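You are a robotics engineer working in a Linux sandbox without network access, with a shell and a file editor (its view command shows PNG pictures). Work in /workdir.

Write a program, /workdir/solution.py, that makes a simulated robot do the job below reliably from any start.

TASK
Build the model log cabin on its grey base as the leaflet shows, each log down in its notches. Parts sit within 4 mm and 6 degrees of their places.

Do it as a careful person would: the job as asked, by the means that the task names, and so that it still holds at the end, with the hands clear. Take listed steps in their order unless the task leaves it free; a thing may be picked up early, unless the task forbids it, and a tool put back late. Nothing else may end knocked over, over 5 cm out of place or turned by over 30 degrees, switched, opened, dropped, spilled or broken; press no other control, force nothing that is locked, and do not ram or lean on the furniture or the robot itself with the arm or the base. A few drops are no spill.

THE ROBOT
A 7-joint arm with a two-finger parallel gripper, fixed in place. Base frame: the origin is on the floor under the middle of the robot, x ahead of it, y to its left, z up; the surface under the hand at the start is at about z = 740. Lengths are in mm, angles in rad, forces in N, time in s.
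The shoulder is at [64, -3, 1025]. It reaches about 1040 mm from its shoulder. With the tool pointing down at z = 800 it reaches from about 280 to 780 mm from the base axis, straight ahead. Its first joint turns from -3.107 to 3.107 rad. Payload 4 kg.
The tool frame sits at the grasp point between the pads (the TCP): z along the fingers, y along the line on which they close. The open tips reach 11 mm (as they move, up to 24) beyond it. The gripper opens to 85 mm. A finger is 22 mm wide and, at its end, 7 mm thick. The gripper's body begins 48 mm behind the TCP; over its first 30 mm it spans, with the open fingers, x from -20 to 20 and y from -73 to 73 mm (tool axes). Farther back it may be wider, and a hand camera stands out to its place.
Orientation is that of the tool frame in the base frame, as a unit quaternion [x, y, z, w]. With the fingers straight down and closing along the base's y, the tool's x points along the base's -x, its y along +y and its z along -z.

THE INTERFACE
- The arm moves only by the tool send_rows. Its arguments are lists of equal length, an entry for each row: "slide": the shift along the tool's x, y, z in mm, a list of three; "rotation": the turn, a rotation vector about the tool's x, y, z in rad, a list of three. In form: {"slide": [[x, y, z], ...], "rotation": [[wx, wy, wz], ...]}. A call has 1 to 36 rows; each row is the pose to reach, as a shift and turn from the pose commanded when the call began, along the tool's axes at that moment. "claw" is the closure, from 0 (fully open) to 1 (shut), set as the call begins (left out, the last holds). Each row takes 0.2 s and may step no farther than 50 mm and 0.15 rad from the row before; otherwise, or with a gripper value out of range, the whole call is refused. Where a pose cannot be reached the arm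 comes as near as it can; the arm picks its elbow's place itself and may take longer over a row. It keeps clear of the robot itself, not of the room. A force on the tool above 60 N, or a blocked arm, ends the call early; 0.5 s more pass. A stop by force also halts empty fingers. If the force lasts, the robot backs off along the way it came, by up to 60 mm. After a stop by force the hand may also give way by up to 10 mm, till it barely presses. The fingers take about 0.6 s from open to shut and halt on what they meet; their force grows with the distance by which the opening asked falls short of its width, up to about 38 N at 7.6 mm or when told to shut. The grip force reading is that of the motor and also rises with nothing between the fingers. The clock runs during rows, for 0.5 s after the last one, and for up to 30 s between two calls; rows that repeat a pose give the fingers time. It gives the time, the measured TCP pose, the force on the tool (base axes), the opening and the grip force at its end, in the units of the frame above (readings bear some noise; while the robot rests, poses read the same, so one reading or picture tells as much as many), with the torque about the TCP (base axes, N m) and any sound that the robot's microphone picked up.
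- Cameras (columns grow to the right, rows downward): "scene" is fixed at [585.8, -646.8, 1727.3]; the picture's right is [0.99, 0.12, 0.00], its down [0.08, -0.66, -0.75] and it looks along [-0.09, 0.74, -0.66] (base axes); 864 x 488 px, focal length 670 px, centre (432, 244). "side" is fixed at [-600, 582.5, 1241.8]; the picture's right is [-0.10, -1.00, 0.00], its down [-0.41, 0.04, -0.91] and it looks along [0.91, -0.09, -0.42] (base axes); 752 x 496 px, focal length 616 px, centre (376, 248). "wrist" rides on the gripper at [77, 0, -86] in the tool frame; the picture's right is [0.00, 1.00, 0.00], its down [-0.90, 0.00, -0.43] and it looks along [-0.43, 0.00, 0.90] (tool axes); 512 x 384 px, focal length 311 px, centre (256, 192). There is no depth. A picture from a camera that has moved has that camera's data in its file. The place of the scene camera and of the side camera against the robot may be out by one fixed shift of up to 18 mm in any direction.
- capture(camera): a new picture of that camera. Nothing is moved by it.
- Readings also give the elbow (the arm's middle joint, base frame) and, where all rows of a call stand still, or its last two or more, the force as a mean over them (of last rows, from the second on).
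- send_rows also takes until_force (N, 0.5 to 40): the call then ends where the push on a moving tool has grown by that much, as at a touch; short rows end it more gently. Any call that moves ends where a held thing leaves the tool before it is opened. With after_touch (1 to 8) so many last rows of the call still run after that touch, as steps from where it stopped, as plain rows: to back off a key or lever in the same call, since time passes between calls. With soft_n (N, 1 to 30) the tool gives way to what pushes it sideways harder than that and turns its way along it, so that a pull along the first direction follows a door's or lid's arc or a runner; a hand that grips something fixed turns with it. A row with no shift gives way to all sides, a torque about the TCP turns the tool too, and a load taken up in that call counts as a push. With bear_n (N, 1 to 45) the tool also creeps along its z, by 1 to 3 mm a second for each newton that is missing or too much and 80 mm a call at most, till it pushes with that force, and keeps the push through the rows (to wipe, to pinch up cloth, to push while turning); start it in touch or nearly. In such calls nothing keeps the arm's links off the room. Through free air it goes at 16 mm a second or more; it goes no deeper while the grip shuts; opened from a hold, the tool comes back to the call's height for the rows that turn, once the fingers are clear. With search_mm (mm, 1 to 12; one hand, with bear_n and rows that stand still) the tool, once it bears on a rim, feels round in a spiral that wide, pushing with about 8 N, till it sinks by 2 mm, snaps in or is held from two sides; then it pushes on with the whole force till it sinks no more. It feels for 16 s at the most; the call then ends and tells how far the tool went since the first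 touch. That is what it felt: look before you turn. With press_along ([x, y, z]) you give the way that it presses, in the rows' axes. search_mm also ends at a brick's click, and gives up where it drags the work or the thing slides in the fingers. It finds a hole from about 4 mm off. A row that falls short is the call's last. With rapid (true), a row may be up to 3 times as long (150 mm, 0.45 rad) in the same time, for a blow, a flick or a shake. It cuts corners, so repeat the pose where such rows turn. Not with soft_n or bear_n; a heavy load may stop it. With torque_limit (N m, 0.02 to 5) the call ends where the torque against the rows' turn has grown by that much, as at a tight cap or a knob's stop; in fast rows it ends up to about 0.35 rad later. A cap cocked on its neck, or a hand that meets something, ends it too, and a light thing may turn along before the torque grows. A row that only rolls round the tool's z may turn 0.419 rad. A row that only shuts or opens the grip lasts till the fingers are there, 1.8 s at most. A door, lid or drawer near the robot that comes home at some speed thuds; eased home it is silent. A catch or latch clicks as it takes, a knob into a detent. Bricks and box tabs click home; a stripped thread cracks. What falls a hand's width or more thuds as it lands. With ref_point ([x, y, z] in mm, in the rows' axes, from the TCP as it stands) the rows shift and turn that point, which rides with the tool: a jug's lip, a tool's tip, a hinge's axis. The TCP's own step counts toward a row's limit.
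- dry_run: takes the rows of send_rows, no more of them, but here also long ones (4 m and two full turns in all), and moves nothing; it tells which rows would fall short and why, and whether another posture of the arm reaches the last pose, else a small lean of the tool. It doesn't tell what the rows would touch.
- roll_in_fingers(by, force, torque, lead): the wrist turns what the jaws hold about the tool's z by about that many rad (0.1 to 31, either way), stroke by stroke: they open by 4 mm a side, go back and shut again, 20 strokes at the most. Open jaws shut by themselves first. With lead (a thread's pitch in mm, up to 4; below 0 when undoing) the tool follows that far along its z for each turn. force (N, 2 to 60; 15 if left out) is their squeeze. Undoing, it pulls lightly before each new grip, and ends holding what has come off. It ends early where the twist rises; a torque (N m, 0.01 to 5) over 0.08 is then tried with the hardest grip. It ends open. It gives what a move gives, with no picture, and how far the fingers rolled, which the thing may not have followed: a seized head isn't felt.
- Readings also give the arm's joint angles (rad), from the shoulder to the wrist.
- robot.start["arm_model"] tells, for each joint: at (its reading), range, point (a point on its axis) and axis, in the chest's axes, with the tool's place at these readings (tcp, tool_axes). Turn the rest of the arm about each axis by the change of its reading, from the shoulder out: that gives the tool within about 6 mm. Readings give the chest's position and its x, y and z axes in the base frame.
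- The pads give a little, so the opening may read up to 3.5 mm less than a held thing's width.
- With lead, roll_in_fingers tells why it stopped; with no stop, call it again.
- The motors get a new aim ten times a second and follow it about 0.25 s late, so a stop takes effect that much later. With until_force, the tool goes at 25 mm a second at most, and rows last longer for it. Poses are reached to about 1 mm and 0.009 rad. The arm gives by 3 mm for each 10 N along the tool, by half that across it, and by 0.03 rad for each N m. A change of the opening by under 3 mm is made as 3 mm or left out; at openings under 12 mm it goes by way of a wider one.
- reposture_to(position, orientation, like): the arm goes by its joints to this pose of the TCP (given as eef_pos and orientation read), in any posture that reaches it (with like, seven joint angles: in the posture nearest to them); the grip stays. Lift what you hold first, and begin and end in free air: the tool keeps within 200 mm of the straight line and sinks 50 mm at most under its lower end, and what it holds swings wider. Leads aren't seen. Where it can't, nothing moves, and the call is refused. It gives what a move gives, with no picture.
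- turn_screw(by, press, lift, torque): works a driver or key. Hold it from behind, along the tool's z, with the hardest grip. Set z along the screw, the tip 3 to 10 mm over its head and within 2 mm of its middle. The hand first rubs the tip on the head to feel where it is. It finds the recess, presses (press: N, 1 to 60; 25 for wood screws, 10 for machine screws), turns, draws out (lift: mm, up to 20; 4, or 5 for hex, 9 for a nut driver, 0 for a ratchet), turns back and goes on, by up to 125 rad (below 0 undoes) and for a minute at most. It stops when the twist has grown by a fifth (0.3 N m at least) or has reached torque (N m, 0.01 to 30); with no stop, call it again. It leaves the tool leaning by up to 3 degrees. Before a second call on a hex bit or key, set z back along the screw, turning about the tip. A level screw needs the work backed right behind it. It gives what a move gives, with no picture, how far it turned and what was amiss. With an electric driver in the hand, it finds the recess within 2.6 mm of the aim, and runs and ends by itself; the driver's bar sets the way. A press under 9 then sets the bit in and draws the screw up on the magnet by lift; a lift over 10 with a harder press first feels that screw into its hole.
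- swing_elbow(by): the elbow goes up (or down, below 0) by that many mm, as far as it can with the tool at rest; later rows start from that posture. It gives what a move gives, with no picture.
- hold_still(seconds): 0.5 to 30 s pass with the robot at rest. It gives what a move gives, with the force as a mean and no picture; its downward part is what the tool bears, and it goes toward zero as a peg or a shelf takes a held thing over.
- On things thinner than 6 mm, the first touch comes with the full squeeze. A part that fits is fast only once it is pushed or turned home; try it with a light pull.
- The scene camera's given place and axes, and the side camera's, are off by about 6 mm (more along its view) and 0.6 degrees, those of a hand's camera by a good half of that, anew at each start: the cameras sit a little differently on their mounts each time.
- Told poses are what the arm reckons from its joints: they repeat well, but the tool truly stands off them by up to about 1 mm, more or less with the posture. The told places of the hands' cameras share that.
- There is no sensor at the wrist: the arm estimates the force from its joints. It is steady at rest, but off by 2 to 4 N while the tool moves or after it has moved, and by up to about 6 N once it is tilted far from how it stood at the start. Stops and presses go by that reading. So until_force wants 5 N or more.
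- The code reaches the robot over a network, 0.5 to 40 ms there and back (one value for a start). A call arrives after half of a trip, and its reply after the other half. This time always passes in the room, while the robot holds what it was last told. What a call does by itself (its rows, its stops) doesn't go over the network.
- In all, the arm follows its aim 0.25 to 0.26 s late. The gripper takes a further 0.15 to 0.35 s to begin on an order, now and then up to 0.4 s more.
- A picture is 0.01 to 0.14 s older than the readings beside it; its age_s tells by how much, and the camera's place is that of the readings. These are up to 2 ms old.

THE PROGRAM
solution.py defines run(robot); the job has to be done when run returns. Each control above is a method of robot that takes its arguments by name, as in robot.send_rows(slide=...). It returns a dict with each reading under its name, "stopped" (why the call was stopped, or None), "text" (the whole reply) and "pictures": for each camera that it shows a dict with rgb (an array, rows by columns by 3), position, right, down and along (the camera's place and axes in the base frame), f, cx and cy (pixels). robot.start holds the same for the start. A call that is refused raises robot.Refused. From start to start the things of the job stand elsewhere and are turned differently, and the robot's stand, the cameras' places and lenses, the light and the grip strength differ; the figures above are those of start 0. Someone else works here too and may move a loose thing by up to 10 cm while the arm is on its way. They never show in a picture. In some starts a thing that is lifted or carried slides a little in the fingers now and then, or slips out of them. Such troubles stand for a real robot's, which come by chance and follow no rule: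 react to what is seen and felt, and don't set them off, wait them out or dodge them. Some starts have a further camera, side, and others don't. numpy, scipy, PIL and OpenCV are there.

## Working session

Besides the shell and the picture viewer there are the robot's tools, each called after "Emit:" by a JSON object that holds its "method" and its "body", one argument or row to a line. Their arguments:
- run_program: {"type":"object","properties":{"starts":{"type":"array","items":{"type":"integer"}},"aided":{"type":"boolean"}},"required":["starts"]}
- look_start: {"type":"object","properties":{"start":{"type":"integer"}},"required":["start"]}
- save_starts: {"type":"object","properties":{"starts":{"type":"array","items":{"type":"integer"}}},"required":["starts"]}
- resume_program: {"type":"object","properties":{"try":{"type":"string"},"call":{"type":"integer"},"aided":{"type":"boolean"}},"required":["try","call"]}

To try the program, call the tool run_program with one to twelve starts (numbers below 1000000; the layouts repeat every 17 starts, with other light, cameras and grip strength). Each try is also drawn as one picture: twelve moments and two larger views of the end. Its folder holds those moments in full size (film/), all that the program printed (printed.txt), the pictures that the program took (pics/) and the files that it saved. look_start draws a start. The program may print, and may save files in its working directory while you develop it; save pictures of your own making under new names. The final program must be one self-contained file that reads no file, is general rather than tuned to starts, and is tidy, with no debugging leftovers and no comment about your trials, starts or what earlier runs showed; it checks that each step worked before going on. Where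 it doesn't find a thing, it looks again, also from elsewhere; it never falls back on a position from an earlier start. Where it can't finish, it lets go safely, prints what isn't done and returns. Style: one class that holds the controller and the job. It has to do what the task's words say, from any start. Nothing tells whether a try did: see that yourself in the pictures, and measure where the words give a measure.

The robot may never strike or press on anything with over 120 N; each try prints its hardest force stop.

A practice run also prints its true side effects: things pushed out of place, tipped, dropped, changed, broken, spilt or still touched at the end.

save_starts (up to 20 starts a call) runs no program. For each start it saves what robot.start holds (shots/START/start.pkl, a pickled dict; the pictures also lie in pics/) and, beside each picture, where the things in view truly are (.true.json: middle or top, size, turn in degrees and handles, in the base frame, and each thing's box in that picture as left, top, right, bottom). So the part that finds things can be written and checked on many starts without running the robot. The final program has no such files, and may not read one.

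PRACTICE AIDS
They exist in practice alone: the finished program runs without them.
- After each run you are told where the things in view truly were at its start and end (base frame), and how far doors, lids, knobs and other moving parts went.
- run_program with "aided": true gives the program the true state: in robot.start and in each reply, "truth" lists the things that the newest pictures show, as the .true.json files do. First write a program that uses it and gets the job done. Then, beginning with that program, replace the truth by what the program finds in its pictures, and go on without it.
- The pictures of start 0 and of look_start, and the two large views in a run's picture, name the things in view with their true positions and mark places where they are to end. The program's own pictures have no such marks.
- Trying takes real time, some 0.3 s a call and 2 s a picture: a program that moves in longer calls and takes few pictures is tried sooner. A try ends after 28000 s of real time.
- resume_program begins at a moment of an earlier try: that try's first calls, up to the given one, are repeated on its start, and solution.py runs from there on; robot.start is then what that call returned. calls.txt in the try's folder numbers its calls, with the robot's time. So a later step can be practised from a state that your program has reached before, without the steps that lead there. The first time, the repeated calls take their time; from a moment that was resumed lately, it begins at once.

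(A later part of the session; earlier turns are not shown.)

```bash
cd /workdir && wc -l src/*.py && cat src/a_geo.py src/b_parts.py
```

```text
  161 src/a_geo.py
  225 src/b_parts.py
  373 src/c_vision.py
  166 src/d_motion.py
  292 src/e_look.py
  110 src/f_plan.py
  162 src/g_job.py
    4 src/z_run.py
 1493 total
"""Builds the model log cabin on its base, step by step as the leaflet shows.

Every part is a union of convex pieces. The wrist camera finds a part by its colour in plan views
of the table and then fits its edges. The same models serve to choose grasps that keep clear.
Lengths are in mm and angles in rad.
"""
import itertools
from functools import lru_cache
from types import SimpleNamespace as Record

import cv2
import numpy as np
from scipy.ndimage import minimum_filter1d
from scipy.optimize import least_squares
from scipy.spatial import ConvexHull, cKDTree
from scipy.spatial.transform import Rotation

PI = np.pi
TABLE = 740.0


# ---------------------------------------------------------------- geometry

def pose(position=(0, 0, 0), turn=(0, 0, 0)):
    """A 4 x 4 pose from a position and a rotation vector."""
    T = np.eye(4)
    T[:3, :3] = cv2.Rodrigues(np.array(turn, float))[0]
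    T[:3, 3] = position
    return T


def flat(x, y, z, yaw=0.0):
    """A level pose."""
    return pose((x, y, z), (0, 0, yaw))


def turned(x=0.0, y=0.0, z=0.0):
    return pose(turn=(x, y, z))


def apply(T, points):
    return np.asarray(points) @ T[:3, :3].T + T[:3, 3]


def inv(T):
    return np.linalg.inv(T)


def norm(v, axis=-1):
    return np.linalg.norm(v, axis=axis)


def twist(T):
    """Position and rotation vector of a pose."""
    return np.r_[T[:3, 3], Rotation.from_matrix(T[:3, :3]).as_rotvec()]


def untwist(change):
    return pose(change[:3], change[3:])


def apart(A, B):
    """Distance and angle between two poses."""
    change = twist(inv(A) @ B)
    return norm(change[:3]), norm(change[3:])


def yaw_of(T):
    return np.arctan2(T[1, 0], T[0, 0])


def heading(angle):
    return np.array([np.cos(angle), np.sin(angle), 0])


def ramp(x, low, high):
    return np.clip((x - low) / (high - low), 0, 1)


def wrap(angle, period=2 * PI):
    return (angle + period / 2) % period - period / 2


def box(xs, ys, zs):
    return np.array(list(itertools.product(xs, ys, zs)), float)


def bar(xs, section):
    """A prism along x with the given (y, z) section."""
    return np.array([(x, y, z) for x in xs for y, z in section], float)


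def solid(pieces, step=4.0):
    """A union of convex pieces: their planes, and points along the union's edges."""
    planes, edges = [], []
    for corners in pieces:
        faces = ConvexHull(corners).equations
        faces = faces[np.unique(faces.round(3) + 0.0, axis=0, return_index=True)[1]]
        planes.append(faces)
        on = np.abs(corners @ faces[:, :3].T + faces[:, 3]) < 1e-2
        for i, j in itertools.combinations(range(len(corners)), 2):
            length = norm(corners[j] - corners[i])
            if (on[i] & on[j]).sum() >= 2 and length > 2.5:
                n = max(2, round(length / step))
                along = (corners[j] - corners[i]) / length
                edges += [np.r_[corners[i] + along * length * (k + 0.5) / n, along] for k in range(n)]
    most = max(map(len, planes))
    shape = Record(pieces=pieces, corners=np.vstack(pieces),
                   planes=np.array([np.resize(p, (most, 4)) for p in planes]).swapaxes(0, 1))
    shape.radius = norm(shape.corners).max()
    edges = np.array(edges)
    edges = edges[np.unique(edges[:, :3].round(1), axis=0, return_index=True)[1]]
    points, along = edges[:, :3], edges[:, 3:]

    # An edge between two pieces that lie flush is none; of the others, keep the faces on both sides.
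    u = np.cross(along, (0.31, 0.57, 0.76))
    u /= norm(u)[:, None]
    turn = np.linspace(0, 2 * PI, 72, endpoint=False)[:, None]
    ring = u[:, None] * np.cos(turn) + np.cross(along, u)[:, None] * np.sin(turn)
    inside = depth(shape, points[:, None] + 0.2 * ring) > -1e-6
    count = inside.sum(1)
    real = (np.abs(count - 36) > 3) & (count < 70) & (count > 0)
    rows = np.arange(len(points))
    sides = np.stack([ring[rows, (inside & ~np.roll(inside, k, 1)).argmax(1)] for k in (1, -1)], 1)
    reach = np.arange(0.5, 6.1, 0.5)
    level = depth(shape, points[:, None, None] + sides[:, :, None] * reach[:, None])
    width = 0.5 + 0.5 * np.cumprod(np.abs(level) < 0.1 + 0.09 * reach, axis=2).sum(2)
    shape.points, shape.along, shape.sides = points[real], along[real], (sides * width[..., None])[real]
    shape.wire = np.vstack([shape.points, np.unique(shape.corners, axis=0)])
    return shape


def depth(shape, points):
    """How deep the points lie in a solid; below zero outside."""
    heights = shape.planes[..., :3] @ points.reshape(-1, 3).T + shape.planes[..., 3:]
    return -heights.max(0).min(0).reshape(points.shape[:-1])


def hidden(shape, eye, points, slack=0.4):
    """Which of the points a solid hides from the eye (all in the solid's frame)."""
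    start = (shape.planes[..., :3] @ eye + shape.planes[..., 3] + slack * 0.2)[..., None]
    rate = shape.planes[..., :3] @ (points - eye).T
    rate[np.abs(rate) < 1e-9] = 1e-9
    t = -start / rate
    enter = np.where(rate < 0, t, 0).max(0)
    leave = np.where(rate > 0, t, 9).min(0)
    return ((enter < leave) & (enter < 1 - slack / norm(points - eye))).any(0)


def gap(shape, T, things, most=20.0):
    """The least distance from a solid at T to the things, up to `most`; below zero where they overlap."""
    for thing in things:
        A = inv(thing.T) @ T
        if norm(A[:3, 3]) < shape.radius + thing.shape.radius + most:
            for body, points in ((thing.shape, apply(A, shape.wire)), (shape, apply(inv(A), thing.shape.wire))):
                near = ((points > body.corners.min(0) - most) & (points < body.corners.max(0) + most)).all(1)
                if near.any():
                    most = min(most, -depth(body, points[near]).max())
                if most < 0:
                    return most
    return most


# ---------------------------------------------------------------- the kit

BROWN, GREEN, GREY, COOL, ODD, PALE, ANY = range(7)


def chamfered(y, z, cut):
    """A rectangular section with its corners cut off."""
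    return [(s * a, t * b) for a, b in ((y, z - cut), (y - cut, z)) for s in (1, -1) for t in (1, -1)]


def log_pieces(start, end, notches, half=False):
    """The pieces of a log along x, notched from above and below."""
    xs = [start] + [x + s * 12.5 for x in notches for s in (-1, 1)] + [end]
    sections = [chamfered(11, 11, 4.8), list(itertools.product((-11, 11), (-5.5, 5.5)))]
    if half:
        sections = [[p for p in section if p[1] > 0] + [(11, 0), (-11, 0)] for section in sections]
    return [bar(xs[i:i + 2], sections[i % 2]) for i in range(len(xs) - 1)]


def base_pieces():
    pieces = [box((-111.7, 111.7), (-99.7, 87.7), (0, 13.8)), box((-26, 26), (-92, -68), (13.8, 19))]
    for y, sill in ((48, (-96, 96, (-70, 70))), (-48, (-96, -23.5, (-70,))), (-48, (23.5, 96, (70,)))):
        pieces += [piece + (0, y, 14) for piece in log_pieces(*sill, half=True)]
    return pieces + [box((-22, 22), (-48 + s * 7, -48 + s * 15), (13.8, 22.7)) for s in (1, -1)]


def gable_pieces():
    slopes = [np.array([(s * x, y, z) for x, z in ((74, 11), (7, 11), (7, 50)) for y in (-7, 7)], float)
              for s in (1, -1)]
    return log_pieces(-74, 74, (-48, 48)) + slopes + [box((-7, 7), (-7, 7), (11, 37))]


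def roof_pieces():
    slopes = [bar((-104, 104), [(0, 49), (0, 54), (s * 85.5, 0), (s * 85.5, 4.6)]) for s in (1, -1)]
    ridge = [box((s * 12.5, s * 104), (-7, 7), (50, 68)) for s in (1, -1)]
    return slopes + ridge + [box((-12.2, 12.2), (-12.2, 12.2), (49, 55.7)), box((-3, 3), (-3, 3), (55, 67))]


def door_pieces():
    return [np.vstack([box((-22, 22), (-6, 6), (-25.7, 25.7)), box((-20.7, 20.7), (-4.7, 4.7), (-27, 27))])]


def leaflet_pieces():
    return [bar((-208.5, 208.5), [(0, 0), (3, 0), (139, 269), (142, 269)]), box((-208.5, 208.5), (3, 190), (0, 2))]


def both_ways(*values):
    return sorted({s * value for value in values for s in (1, -1)}, key=abs)


def rest(width, xs, at, low, turn=turned(), cost=0.0, roll=0.0, sway=0.0, shallow=(0, 4)):
    """A way in which a part lies stably, `turn` away from upright, and how it is held from above then.

    It is `width` thick between the fingers, and held at one of `xs` and the height `at`, with the tips no lower
    than `low`. Closing fingers right it by up to `roll`; let go, it rights itself by up to `sway`.
    """
    return Record(width=width, xs=xs, at=at, low=low, turn=turn, cost=cost, roll=roll, sway=sway, shallow=shallow)


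def kind_of(pieces, count, colour, least, alike=(turned(),), rests=(), paint=ANY, twins=(turned(),), lead=0, slack=0.08):
    """least: the score from which a part counts as seen. paint: the colours that its pieces account for.

    The turns `alike` leave it the same, the turns `twins` nearly so. It meets its seat `lead` above its place,
    and may be let go there rolled by `slack`.
    """
    return Record(pieces=pieces, count=count, colour=colour, least=least, alike=np.array(alike), rests=rests,
                  paint=np.resize(paint, len(pieces)), twins=np.array(twins), lead=lead, slack=slack)


def kind_of_log(half, notches, count, xs):
    rests = [rest(22, xs, 0, -8.5, roll=0.42, sway=0.4), rest(22, xs, 0, -8.5, turned(PI / 2), 8, shallow=(0, 4, 10))]
    rests += [rest(24, xs, 0, -4, turned(s * PI / 4), 4, shallow=(0, 3)) for s in (1, -1)]
    alike, ends = (OVER, HALF_TURN[:1]) if len(notches) == 2 else (OVER[::2], HALF_TURN)
    return kind_of(log_pieces(-half, half, notches), count, BROWN, 0.24, alike, rests, BROWN,
                   [way.turn @ end for way in rests for end in ends], 5.5, 0.16)


HALF_TURN = [turned(), turned(z=PI)]
OVER = [A @ B for B in (turned(), turned(PI)) for A in HALF_TURN]
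KINDS = {
    'base': kind_of(base_pieces(), 1, GREY, 0.1, paint=[GREY] * 2 + [BROWN] * 11 + [ANY] * 2),
    'leaflet': kind_of(leaflet_pieces(), 1, COOL, 0.05),
    'roof': kind_of(roof_pieces(), 1, GREEN, 0.18, HALF_TURN,
                    [rest(14, both_ways(26, 36), 63, 53, roll=0.42, sway=0.08)], [GREEN] * 2 + [ANY] * 4, lead=8),
    'gable': kind_of(gable_pieces(), 2, BROWN, 0.24, HALF_TURN,
                     [rest(14, both_ways(0, 14), 29, 16, roll=0.42, sway=0.08),
                      rest(61, (0,), 0, -4.5, pose((0, 19.5, 0), (PI / 2, 0, 0)), 8, shallow=(0, 2))], BROWN, lead=5.5),
    'long log': kind_of_log(96, (-70, 70), 4, both_ways(0, 20, 40)),
    'cross log': kind_of_log(74, (-48, 48), 6, both_ways(0, 11, 22)),
    'short log': kind_of_log(36.5, (10.5,), 4, (-14, -9)),
    'beam': kind_of([bar((-96, 96), chamfered(6, 6, 1.7))], 1, PALE, 0.11,
                    [A @ turned(k * PI / 2) for k in range(4) for A in HALF_TURN],
                    [rest(12, both_ways(0, 20, 40), 1, -3.7, roll=0.42, sway=0.4)], lead=13),
    'door': kind_of(door_pieces(), 1, COOL, 0.12, OVER,
                    [rest(12, (0,), 15, 2, roll=0.42), rest(12, both_ways(12), 10, -3, turned(y=PI / 2), 8),
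                     rest(44, both_ways(12), 0, -4.5, turned(z=PI / 2) @ turned(PI / 2), 8, shallow=(0,))], lead=9),
    'chimney': kind_of([box((-10.9, 10.9), (-10.9, 10.9), (-20, 20))], 1, ODD, 0.18,
                       [turned(z=k * PI / 2) @ A for A in OVER[::2] for k in range(4)],
                       [rest(22, (0,), 11, 0, roll=0.42, sway=0.16),
                        rest(22, both_ways(8), 0, -8.5, turned(y=PI / 2), 8)], lead=12.5, slack=0),
}


def leaflet_slots():
    """The places on the base, whose door side is -y, in the order of the leaflet's steps."""
    def across(kind, z):
        return [(kind, flat(x, 0, z, PI / 2)) for x in (-70, 70)]

    def walls(z):
        return [('short log', flat(-59.5, -48, z, PI)), ('short log', flat(59.5, -48, z)), ('long log', flat(0, 48, z))]

    steps = [[('door', flat(0, -48, 41))], across('cross log', 25), walls(36), across('cross log', 47), walls(58),
             across('cross log', 69), [('long log', flat(0, y, 80)) for y in (-48, 48)], across('gable', 91),
             [('beam', flat(0, 0, 134))], [('roof', flat(0, 0, 97.6))], [('chimney', flat(0, 0, 173.3))]]
    return [Record(kind=kind, place=place, step=n, part=None, meant=place, tries=0)
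            for n, step in enumerate(steps, 1) for kind, place in step]


@lru_cache(maxsize=None)
def shape_of(kind):
    return solid(KINDS[kind].pieces, 12.0 if kind == 'leaflet' else 4.0)


@lru_cache(maxsize=None)
def cloud_of(kind):
    """Points that fill a part."""
    shape = shape_of(kind)
    grid = box(*(np.linspace(low, high, int((high - low) / 3) + 2)
                 for low, high in zip(shape.corners.min(0), shape.corners.max(0))))
    return grid[depth(shape, grid) > -0.3]


def thing(kind, T):
    """A part at a pose. `place` is its pose on the base once it is built in; `votes` weigh its `twins`."""
    return Record(kind=kind, shape=shape_of(kind), T=T, place=None, twins=np.eye(4)[None], votes=np.zeros(1))


def resting(kind, T, level):
    """The pose T, raised or lowered till the part touches the level."""
    return flat(0, 0, level - apply(T, shape_of(kind).corners)[:, 2].min()) @ T


def play(kind, length):
    """A twist in a part's frame by which its corners move about so far."""
    size = np.ptp(shape_of(kind).corners, axis=0) / 2
    return np.r_[[length] * 3, np.minimum(0.06 * length, length / norm(size * (1 - np.eye(3))))]


# ---------------------------------------------------------------- the hand

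UPPER_ARM, FOREARM, HAND, SPAN = 420.8, 314.4, 309.5, 728.0
OPENINGS = (0, 8.8, 12.4, 17.2, 21.2, 25.2, 29.2, 34.4, 42.4, 51.2, 68.4, 85.2)
CLAWS = (1, 0.9, 0.85, 0.8, 0.75, 0.7, 0.65, 0.6, 0.5, 0.4, 0.2, 0)
DOWN = turned(PI)
MOUNT = pose((76.8, 0, -86.1), (0, -0.4448, 0)) @ turned(z=PI / 2)


def finger_tip(opening):
    """How far the finger tips reach beyond the TCP."""
    return np.sqrt(57.5 ** 2 - (opening / 2 - 5.5) ** 2) - 34


@lru_cache(maxsize=None)
def hand_shape(opening, grow=0.0):
    """The fingers, their links and the gripper's body; unless grown, also the camera and the wrist."""
    tip, pieces = finger_tip(opening), []
    for s in (1, -1):
        def level(x, out, z):
            return box((-x - grow, x + grow), (s * (opening / 2 - grow), s * (opening / 2 + out + grow)), (z,))
        pieces += [np.vstack([level(11, 7, tip + grow), level(11, 7, tip - 38)]),
                   np.vstack([level(7, 11, tip - 6.5), level(7, 13.5, tip - 12), level(9, 31, tip - 47)]),
                   np.vstack([level(19.5, 14, tip - 39), box((-19.5, 19.5), (s * 8, s * 22), (-75,))]),
                   np.vstack([level(14, 31, tip - 46), box((-14, 14), (s * 10, s * 70), (-70,))])]
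    pieces += [box((-20, 20), (-25, 25), (-48, -70)), box((-20, 20), (-70, 70), (-70, -100))]
    if not grow:
        pieces += [box((-60, 97), (-45, 45), (-84, -170)), box((-45, 45), (-45, 45), (-170, -330))]
    return solid(pieces, 8.0)


def lowest(shape, T):
    """The height of a solid's lowest point, for one pose or many."""
    return (T[..., 2, :3] @ shape.corners.T).min(-1) + T[..., 2, 3]


def too_flat(T):
    """Infinite for tool poses that lean too far to work near a table."""
    return np.where(T[..., 2, 2] < -0.65, 0, np.inf)


@lru_cache(maxsize=None)
def table_poses(kind):
    """The poses in which a part may be let go on a table at height 0, and what speaks against each."""
    found = [(resting(kind, turned(roll) @ way.turn @ A, 0), way.cost + 4 * abs(roll))
             for way in KINDS[kind].rests for roll in both_ways(*np.arange(0, way.sway + 0.01, 0.08))
             for A in KINDS[kind].alike]
    return [np.array(column) for column in zip(*found)]


def lay_down(kind, held, width):
    """The best pose in which a grip can leave a part on a table at height 0, and what speaks against it."""
    poses, costs = table_poses(kind)
    lifts = np.maximum(-1.5 - lowest(hand_shape(width + 5), poses @ held), 0)
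    costs = costs + 0.7 * lifts + too_flat(poses @ held)
    return flat(0, 0, lifts[costs.argmin()]) @ poses[costs.argmin()], costs.min()


@lru_cache(maxsize=None)
def grips(kind):
    """Ways to hold a part: the tool's pose in its frame while taking it and once held, and their costs."""
    found = []
    for way in KINDS[kind].rests:
        tips = box((-9.5, 9.5), (-way.width / 2 - 11, way.width / 2 + 11), (0,))
        for x, pitch, roll, flip, shallow in itertools.product(
                way.xs, np.linspace(-0.8, 0.8, 17), both_ways(*np.arange(0, way.roll + 0.01, 0.06)), (0, PI), way.shallow):
            centre = pose((x, 0, way.at))
            take = centre @ turned(roll) @ turned(y=pitch) @ turned(z=flip) @ DOWN
            beyond = (way.low + shallow - 2 * abs(roll) - apply(take, tips)[:, 2].min()) / take[2, 2]
            if beyond > (-6 if way.cost else -0.5):
                take = take @ pose((0, 0, beyond - finger_tip(way.width)))
                held = inv(way.turn) @ centre @ turned(-roll) @ inv(centre) @ take
                cost = 1.5 * abs(pitch) + 8 * abs(roll) + 0.1 * shallow + abs(abs(x) - abs(way.xs[0])) / 40
                found.append((inv(way.turn) @ take, held, way.width, cost, lay_down(kind, held, way.width)[1]))
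    return Record(**dict(zip(('take', 'held', 'width', 'cost', 'aside'), map(np.array, zip(*found)))))
```

```bash
cd /workdir && cat src/c_vision.py
```

```text
# ---------------------------------------------------------------- pictures

def make_view(picture, opening, lens):
    """A wrist picture as brightness and two tints, with the poses of the camera and the tool."""
    axes = np.column_stack([picture['right'], picture['down'], picture['along']])
    told = pose(picture['position'], Rotation.from_matrix(axes).as_rotvec())
    tones = np.log(cv2.GaussianBlur(np.asarray(picture['rgb'], np.float32), (0, 0), 0.6) + 10)
    red, green, blue = cv2.split(tones)
    view = Record(told=told, eye=told @ lens, f=picture['f'],
                  centre=np.array([picture['cx'], picture['cy']]) - 0.5,
                  image=cv2.merge([(red + green + blue) / 3, 2.5 * (red - green), 1.5 * (green - blue)]),
                  hand=Record(shape=hand_shape(round(opening), 2.0), T=told @ inv(MOUNT)))
    view.open = np.ones(red.shape, np.uint8)
    for piece in view.hand.shape.pieces[:8]:
        outline = project(view, apply(inv(MOUNT @ lens), piece))
        cv2.fillConvexPoly(view.open, cv2.convexHull(outline.astype(np.int32)), 0)
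    return view


def project(view, points):
    """Pixels of points that are given in the camera's frame."""
    return view.f * points[..., :2] / np.maximum(points[..., 2:], 1.0) + view.centre


def table_tint(views):
    """The commonest yellowish tint in the pictures."""
    tints = np.vstack([view.image[::4, ::4, 1:][view.open[::4, ::4] > 0] for view in views])
    tints = tints[tints[:, 1] > np.percentile(tints[:, 1], 50)]
    tint = np.median(tints, axis=0)
    for width in (0.3, 0.2, 0.1, 0.1):
        tint = tints[norm(tints - tint) < width].mean(0)
    return tint


def colours(view, tint):
    """For each pixel, how much it is of each colour; the last layer tells where the hand leaves the view open."""
    image = cv2.GaussianBlur(view.image, (0, 0), 0.8)
    light, tints = image[..., 0], image[..., 1:] - tint.astype(np.float32)
    for width in (0.3, 0.2):
        plain = ramp(-norm(tints), -width, -width / 2) * view.open
        tints -= cv2.blur(tints * plain[..., None], (91, 91)) / (cv2.blur(plain, (91, 91)) + 0.05)[..., None]
    red, yellow = cv2.split(tints)
    brown = ramp(red, 0.25, 0.55) * ramp(yellow, -0.45, -0.25)
    green = ramp(-red, 0.25, 0.55) * ramp(yellow, -0.3, -0.1)
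    cool = ramp(-yellow, 0.12, 0.3) * ramp(-red, -0.7, -0.4)
    plain = ramp(-np.abs(red - 0.05), -0.35, -0.2) * ramp(yellow, -0.3, -0.15)
    wide = np.ones((int(7000 / max(view.eye[2, 3] - TABLE, 150)),) * 2)
    around = cv2.dilate(cv2.erode(cv2.blur(light, (5, 5)) * (plain > 0.3), wide), wide, iterations=3)
    pale = plain * ramp(light - around, 0.0, 0.15) * (around > 0)
    layers = [brown, green, cool * ramp(red, -1.0, -0.7), cool, ramp(norm(tints), 0.08, 0.22), pale, np.ones_like(light)]
    return np.dstack(layers).astype(np.float32) * view.open[..., None]


def silhouette(view, parts, colour=None):
    """Where the parts lie in a view, or only their pieces of one colour."""
    mask = np.zeros(view.open.shape, np.uint8)
    for part in parts:
        A = inv(view.eye) @ part.T
        for piece, paint in zip(part.shape.pieces, KINDS[part.kind].paint):
            seen = apply(A, piece)
            if colour in (None, paint) and seen[:, 2].min() > 10:
                cv2.fillConvexPoly(mask, cv2.convexHull((8 * project(view, seen)).astype(np.int32)), 1, shift=3)
    return mask


def unexplained(view, known):
    """The pixels that are in open view and that no known thing accounts for."""
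    explained = np.zeros_like(view.open)
    for colour in {paint for part in known for paint in KINDS[part.kind].paint}:
        explained |= cv2.dilate(silhouette(view, known, colour), np.ones((3, 3))) & (view.colours[..., colour] > 0.1)
    return view.open > cv2.dilate(explained, np.ones((3, 3)))


def make_plan(views, known, level):
    """A grid over what the views show, with the heights of the known things and the colours that they leave."""
    eyes = np.array([view.eye[:2, 3] for view in views])
    plan = Record(views=views, colours=[view.colours * unexplained(view, known)[..., None] for view in views],
                  corner=eyes.min(0) - 420, step=2.0, level=level, size=np.ptp(eyes, axis=0).astype(int) // 2 + 420)
    relief = np.zeros(plan.size[::-1], np.float32)
    for part in known:
        if part.kind != 'leaflet':
            points = apply(part.T, cloud_of(part.kind))
            cells = np.clip(((points[:, :2] - plan.corner) / plan.step).round().astype(int), 0, plan.size - 1)
            np.maximum.at(relief, (cells[:, 1], cells[:, 0]), points[:, 2] - level)
    plan.relief = cv2.morphologyEx(relief, cv2.MORPH_CLOSE, np.ones((3, 3)))
    return plan


def plan_view(plan, colour, height):
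    """Where on a level plane the views show a colour (1), another one (-1) or nothing (0)."""
    plane = np.array([[plan.step, 0, plan.corner[0]], [0, plan.step, plan.corner[1]],
                      [0, 0, plan.level + height], [0, 0, 1]])
    total = 0
    for view, layers in zip(plan.views, plan.colours):
        optics = np.array([[view.f, 0, view.centre[0]], [0, view.f, view.centre[1]], [0, 0, 1]])
        total = total + cv2.warpPerspective(layers[..., [colour, ANY]].copy(), optics @ inv(view.eye)[:3] @ plane,
                                            plan.size.tolist(), flags=cv2.INTER_LINEAR | cv2.WARP_INVERSE_MAP)
    return (2 * total[..., 0] - total[..., 1]) / (total[..., 1] + 0.7)


def probes(kind, lying):
    """Points (x, y, z, colour, weight) that tell a part at rest by its colour, on it and round it."""
    shape, colour = shape_of(kind), KINDS[kind].colour
    if kind == 'leaflet':
        groups = [(box(np.arange(-200, 201, 25), [y], [2 * y]), colour, 1 / 3) for y in (10, 20, 30)]
        groups += [(box([s * 225], (10,), (20,)), colour, -0.2) for s in (1, -1)]
        groups += [(box(np.arange(-200, 201, 25), (-10,), (0,)), colour, -0.6)]
    else:
        low, high = (f(apply(lying, shape.corners), axis=0) for f in (np.min, np.max))
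        inset = np.minimum(4, (high - low) / 3)
        xs, ys = (np.linspace(low[i] + inset[i], high[i] - inset[i], int(np.clip((high - low)[i] / 8, 3, 9)))
                  for i in (0, 1))
        columns = box(xs, ys, np.arange(high[2], 0, -1.0) - 0.5).reshape(len(xs) * len(ys), -1, 3)
        inside = depth(shape, apply(inv(lying), columns)) > 0
        tops = columns[np.arange(len(columns)), inside.argmax(1)][inside.any(1)]
        z = [tops[:, 2].min()]
        groups = [(np.vstack([tops, tops * (1, 1, 0.5)]) if colour == ODD else tops, colour, 1.0)]
        for i, s in itertools.product((0, 1), (0, 1)):
            out = [(low[i] - 4, high[i] + 4)[s]]
            side = box(xs, out, z) if i else box(out, ys, z)
            groups += [(side, colour, -0.3)] + [(side, ODD, -0.1)] * (colour == PALE)
    return np.vstack([np.c_[points, np.full((len(points), 2), (c, w / len(points)))] for points, c, w in groups])


def settle(kind, lying, yaw, plan, cells):
    """How a part would come to lie on the known things if dropped over each cell: tilts, and lifts for each."""
    under = apply(lying, shape_of(kind).wire)
    centre, slim = under.mean(0), np.ptp(under[:, 1]) < 30
    under = under[under[:, 2] <= centre[2]]
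    under = under[np.argsort(under[:, 0])[::1 + len(under) // 40]]
    pitches = both_ways(0, 0.08, 0.16, 0.26, 0.38, 0.52, 0.7, 0.9)
    turns = [turned(z=yaw) @ turned(roll, pitch) for pitch in pitches
             for roll in ((0,) if slim else both_ways(0, 0.2, 0.45, 0.75)) if not roll or pitch in pitches[::2]]
    lifts = []
    for turn in turns:
        points = apply(turn, under).astype(np.float32)
        offsets = (points[:, :2] / plan.step).round().astype(int) @ (1, plan.size[0])
        lifts.append((plan.relief.take(cells + offsets[:, None], mode='clip') - points[:, 2:]).max(0))
    heights = np.array(lifts) + [[apply(turn, centre)[2]] for turn in turns]
    return turns, np.where(heights < heights.min(0) + 2.5, lifts, np.nan)


def candidates(kind, turn, plan, outline, most, fallen):
    """The poses within an outline at which the colours in a plan suit a part best, standing or as it has fallen."""
    lying = resting(kind, turn, 0)
    points = probes(kind, lying)
    size = np.ptp(points[:, :2], axis=0)
    shades, shade = np.unique(points[:, 3].astype(int), return_inverse=True)
    layers = int((points[:, 2].max() + fallen * (plan.relief.max() + 30)) / 8) + 2
    maps = np.array([plan_view(plan, colour, 8 * layer) for colour in shades for layer in range(layers)])
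    area = np.zeros(maps[0].shape, np.uint8)
    cv2.fillConvexPoly(area, ((outline - plan.corner) / plan.step).astype(np.int32), 1)
    stride = int(np.clip(size.min() / 14, 1 + fallen, 3))
    likely = cv2.dilate(maps[shade[0] * layers:][:layers].max(0), np.ones((stride * 3,) * 2)) > 0.05
    seeds = np.argwhere((likely & (cv2.erode(area, np.ones((9, 9))) > 0))[::stride, ::stride])[:, ::-1] * stride
    cells = seeds @ (1, plan.size[0])
    period = PI if any(apart(turn @ A @ inv(turn), turned(z=PI))[1] < 0.1 for A in KINDS[kind].alike) else 2 * PI
    yaws = np.arange(0, period, min(0.2, 1.5 * stride * plan.step / norm(points[:, :2]).max()))
    scores, poses = np.zeros((len(yaws), len(seeds))), np.zeros((len(yaws), len(seeds), 2), np.float32)
    settled = []
    for i, yaw in enumerate(yaws):
        turns, lifts = settle(kind, lying, yaw, plan, cells) if fallen else ([turned(z=yaw)], np.zeros((1, len(cells))))
        settled.append(turns)
        for k, lift in enumerate(lifts):
            use, moved = np.flatnonzero(np.isfinite(lift)), apply(turns[k], points[:, :3])
            layer = np.clip((moved[:, 2] + (lift[use, None] if fallen else 0)) / 8 + 0.5, 0, layers - 1).astype(int)
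            offsets = (moved[:, :2] / plan.step).round().astype(int) @ (1, plan.size[0])
            score = maps.take(cells[use, None] + offsets + (shade * layers + layer) * maps[0].size, mode='clip')
            score = score @ points[:, 4].astype(np.float32)
            better = use[score > scores[i, use]]
            scores[i, use] = np.maximum(scores[i, use], score)
            poses[i, better] = np.c_[np.full(len(better), k), lift[better]]
    found = []
    while len(found) < most and scores.size and scores.max() > 0.1:
        i, j = np.unravel_index(scores.argmax(), scores.shape)
        k, lift = poses[i, j]
        found.append(flat(*(plan.corner + seeds[j] * plan.step), plan.level + lift) @ settled[i][int(k)] @ lying)
        along, across = apply(turned(z=-yaws[i]), np.c_[seeds - seeds[j], seeds[:, 0]] * plan.step).T[:2]
        near = (0.1, 0.25, 0.2) if fallen else (0.4, 0.5, 0.8)
        scores[np.ix_(np.abs(wrap(yaws - yaws[i], period)) < near[2],
                      (np.abs(along) < near[0] * size[0]) & (np.abs(across) < near[1] * size[1]))] = 0
    return found


# ---------------------------------------------------------------- edges

def visible_edges(view, part, others):
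    """Points on a part's edges that a view should show, and how their pixels follow a shift of the points."""
    shape, A = part.shape, inv(view.eye) @ part.T
    seen = apply(A, shape.points)
    pixel = project(view, seen)
    index = np.flatnonzero((seen[:, 2] > 20) & (np.abs(pixel - view.centre) < view.centre - 4).all(1))
    if not any(other is view.hand for other in others):
        index = index[view.open[pixel[index, 1].astype(int), pixel[index, 0].astype(int)] > 0]
    eye, ray = view.eye[:3, 3], part.T[:3, 3] - view.eye[:3, 3]
    for other in [part] + [x for x in others if x is not part]:
        off = other.T[:3, 3] - eye
        if len(index) and norm(off - ray * np.clip(off @ ray / (ray @ ray), 0, 1)) < shape.radius + other.shape.radius:
            into = inv(other.T)
            index = index[~hidden(other.shape, apply(into, eye), apply(into @ part.T, shape.points[index]))]
    seen, pixel = seen[index], pixel[index]
    tangent = project(view, seen + shape.along[index] @ A[:3, :3].T) - pixel
    length = norm(tangent) + 1e-9
    tangent /= length[:, None]
    normal = np.c_[-tangent[:, 1], tangent[:, 0]]
    sides = ((project(view, seen[:, None] + shape.sides[index] @ A[:3, :3].T) - pixel[:, None]) * normal[:, None]).sum(2)
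    outline = sides[:, 0] * sides[:, 1] > 0
    keep = (length > 0.3 * view.f / seen[:, 2]) & (outline | (np.abs(sides).min(1) > 2.5))
    rate = np.c_[normal, -(normal * seen[:, :2]).sum(1) / seen[:, 2]] * view.f / seen[:, 2:]
    return Record(view=view, pixel=pixel[keep], tangent=tangent[keep], normal=normal[keep], outline=outline[keep],
                  point=apply(view.eye, seen[keep]), rate=rate[keep] @ view.eye[:3, :3].T)


def all_edges(views, parts, others):
    found = [visible_edges(view, part, others) for view in views for part in parts]
    return [edges for edges in found if len(edges.pixel)]


def jacobian(edges, frame):
    """Pixels across the edges for each unit of a twist that is given in a frame."""
    rate = edges.rate @ frame[:3, :3]
    return np.c_[rate, np.cross(apply(inv(frame), edges.point), rate)]


def strength(edges, reach):
    """How strong an edge of the right direction is, from 0 to 1, at half pixels across each point."""
    offsets = np.arange(-reach - 1, reach + 1.01, 0.5)
    across = edges.pixel[:, None] + edges.normal[:, None] * offsets[:, None]
    before, at, after = (cv2.remap(edges.view.image, (across + k * edges.tangent[:, None]).astype(np.float32), None,
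                                   cv2.INTER_LINEAR, borderMode=cv2.BORDER_REPLICATE) for k in (-1.5, 0, 1.5))
    mean = (before + at + after) / 3
    step = norm(mean[:, 4:] - mean[:, :-4])
    clean = np.maximum(step - norm((after - before)[:, 2:-2]) * 2 / 3, 0)
    return step, clean / (clean + 0.15)


def nearest_edge(edges, reach):
    """The offset in pixels from each point to the likeliest edge in the picture, and that edge's strength."""
    step, power = strength(edges, reach + 0.5)
    a, b, c = step[:, :-2], step[:, 1:-1], step[:, 2:]
    offsets = np.arange(-reach, reach + 0.01, 0.5)
    power = np.where((b >= a) & (b > c), power[:, 1:-1], 0)
    best = np.arange(len(power)), (power * np.exp(-0.5 * (offsets / (0.6 * reach)) ** 2)).argmax(1)
    return offsets[best[1]] + 0.25 * (a - c)[best] / np.minimum((a - 2 * b + c)[best], -1e-6), power[best]


def shift(parts, frame, change):
    """Moves parts together by a twist that is given in a frame."""
    motion = frame @ untwist(change) @ inv(frame)
    for part in parts:
        part.T = motion @ part.T


def best_change(found, jacobians, spread):
    """The twist within about the spread that lays most points on edges, by a search that narrows."""
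    J = np.vstack(jacobians).astype(np.float32)
    reach = int(np.clip(2.5 * np.percentile(norm(J * spread), 90), 3, 45))
    power = np.vstack([strength(edges, reach)[1] * (1 + edges.outline[:, None]) for edges in found])
    power = cv2.GaussianBlur(power.astype(np.float32), (7, 1), 1.2)
    power = np.pad(np.maximum(power - power.mean(1, keepdims=True), 0), ((0, 0), (1, 1)))
    rate = np.abs(J[:, :3]) / norm(J[:, :3])[:, None]
    weight = (rate ** 2 / ((rate ** 2).sum(0) + 8) ** 0.7).sum(1)
    random = np.random.default_rng(0)
    use = random.permutation(len(J))[:500]
    J, power, weight = J[use], power[use], weight[use]
    best = np.zeros((1, 6))
    for scale, keep in ((1, 40), (0.4, 20), (0.15, 8), (0.06, 1)):
        tries = np.vstack([best, np.repeat(best, 1200 // len(best), 0) + random.normal(size=(1200, 6)) * spread * scale])
        column = np.clip(2 * (tries.astype(np.float32) @ J.T + reach) + 1.5, 0, power.shape[1] - 1).astype(int)
        score = power[np.arange(len(J)), column] @ weight
        best = tries[np.argsort(-score * (1 - 0.01 * ((tries / np.maximum(spread, 1e-9)) ** 2).sum(1)))[:keep]]
    return best[0]


def normal_equations(edges, J, reach):
    offset, power = nearest_edge(edges, reach)
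    weight = 0.5 * power * (power > 0.15) / (1 + (4 * offset / reach) ** 2) ** 2
    return J.T @ (J * weight[:, None]), J.T @ (weight * offset)


def fit(views, parts, others, spread, frame=None, rounds=1):
    """Moves parts as one body onto their edges in the views. The spread is a twist in the frame (or the first part's)."""
    frame = parts[0].T if frame is None else frame
    spread, start, H = np.maximum(spread, 1e-6), parts[0].T, np.zeros((6, 6))
    for reach in [0] * rounds + [3] + [2] * 6:
        found = all_edges(views, parts, others)
        if not found:
            break
        jacobians = [jacobian(edges, frame) for edges in found]
        if reach:
            H, b = (sum(x) for x in zip(*(normal_equations(e, J, reach) for e, J in zip(found, jacobians))))
            so_far = twist(inv(frame) @ parts[0].T @ inv(start) @ frame)
            change = np.linalg.solve(H + np.diag(spread ** -2), b - so_far / spread ** 2)
            shift(parts, frame, 1.3 * change)
            if reach == 2 and norm(change * (1, 1, 1, 80, 80, 80)) < 0.05:
                break
        else:
            shift(parts, frame, best_change(found, jacobians, spread))
    return H


def refit(views, parts, others, narrow, wide, frame):
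    """Fits parts close to where they are thought to be, or farther off where the edges clearly say so."""
    start, results = [part.T for part in parts], []
    for spread, rounds, bonus in ((narrow, 0, 0.06), (wide, 2, 0)):
        for part, T in zip(parts, start):
            part.T = T
        fit(views, parts, others, np.array(spread), frame, rounds)
        results.append((evidence(views, parts, others, 0.25 - bonus), [part.T for part in parts]))
    for part, T in zip(parts, max(results, key=lambda result: result[0])[1]):
        part.T = T


def agreement(views, part, others):
    """How well a part lies on edges in the views, lengthwise and crosswise, and how much of it they show."""
    hits, total = np.zeros(3), np.zeros(3)
    for edges in all_edges(views, [part], others):
        offset, power = nearest_edge(edges, 2)
        rate = edges.rate @ part.T[:3, :3]
        weight = (rate / norm(rate)[:, None]) ** 4 * (1 + edges.outline[:, None])
        hits += (power * np.exp(-0.5 * (offset / 0.9) ** 2)) @ weight
        total += weight.sum(0)
    share = total / (total + 6)
    return np.exp(share @ np.log(hits / (total + 1e-9) + 0.02) / (share.sum() + 1e-9)) * (total.sum() > 0), total.sum()


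def evidence(views, parts, others, usual=0.25):
    """How much of the parts' edges the views show, beyond what is usual by chance."""
    total = 0.0
    for edges in all_edges(views, parts, others):
        offset, power = nearest_edge(edges, 2)
        total += (power * np.exp(-0.5 * (offset / 0.9) ** 2) - usual).sum()
    return total


def contrast(views, part, others):
    """How much more of the part's colour the views show inside its silhouette than round it."""
    sums, cross = np.zeros((2, 2)), np.ones((3, 3))
    near = [x for x in others if norm(x.T[:2, 3] - part.T[:2, 3]) < part.shape.radius + x.shape.radius + 50]
    for view in views:
        mask = silhouette(view, [part])
        if mask.any():
            free, colour = unexplained(view, near), view.colours[..., KINDS[part.kind].colour]
            inner = cv2.erode(mask, cross) > 0
            outer = cv2.dilate(mask, cross, iterations=5) > cv2.dilate(mask, cross)
            sums += [(colour[area & free].sum(), (area & free).sum()) for area in (inner, outer)]
    inside, outside = (sums[:, 0] + 0.5 * 20) / (sums[:, 1] + 20)
    return inside - outside


def calibrate(views, base, lens):
    """The camera's true seat against its told one, from several views of the base; moves the base to suit."""
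    sights = []
    for view in views:
        seen = thing('base', base.T)
        H = fit([view], [seen], [], np.array([5, 5, 6, 0.015, 0.015, 0.015]), rounds=2)
        score, shown = agreement([view], seen, [])
        if shown > 150:
            wobble = np.diag([0.3, 0.3, 0.3, 0.001, 0.001, 0.001]) ** 2
            weight = np.linalg.cholesky(inv(inv(H + 1e-6 * np.eye(6)) + wobble)).T
            sights.append((view.told, inv(view.eye) @ seen.T, weight))
    level = flat(*base.T[:2, 3], TABLE, yaw_of(base.T))
    prior = np.array([4, 4, 12, 0.01, 0.01, 0.01, 30, 30, 0.7, 0.001, 0.001, 0.2])

    def misfit(x):
        return np.concatenate([weight @ twist(inv(told @ untwist(x[:6]) @ seen) @ level @ untwist(x[6:]))
                               for told, seen, weight in sights] + [x / prior])

    x = least_squares(misfit, np.r_[twist(lens), np.zeros(6)], x_scale=prior, loss='cauchy', f_scale=2.5).x
    base.T = flat(*(level @ untwist(x[6:]))[:3, 3], yaw_of(level) + x[11])
    return untwist(x[:6])
```

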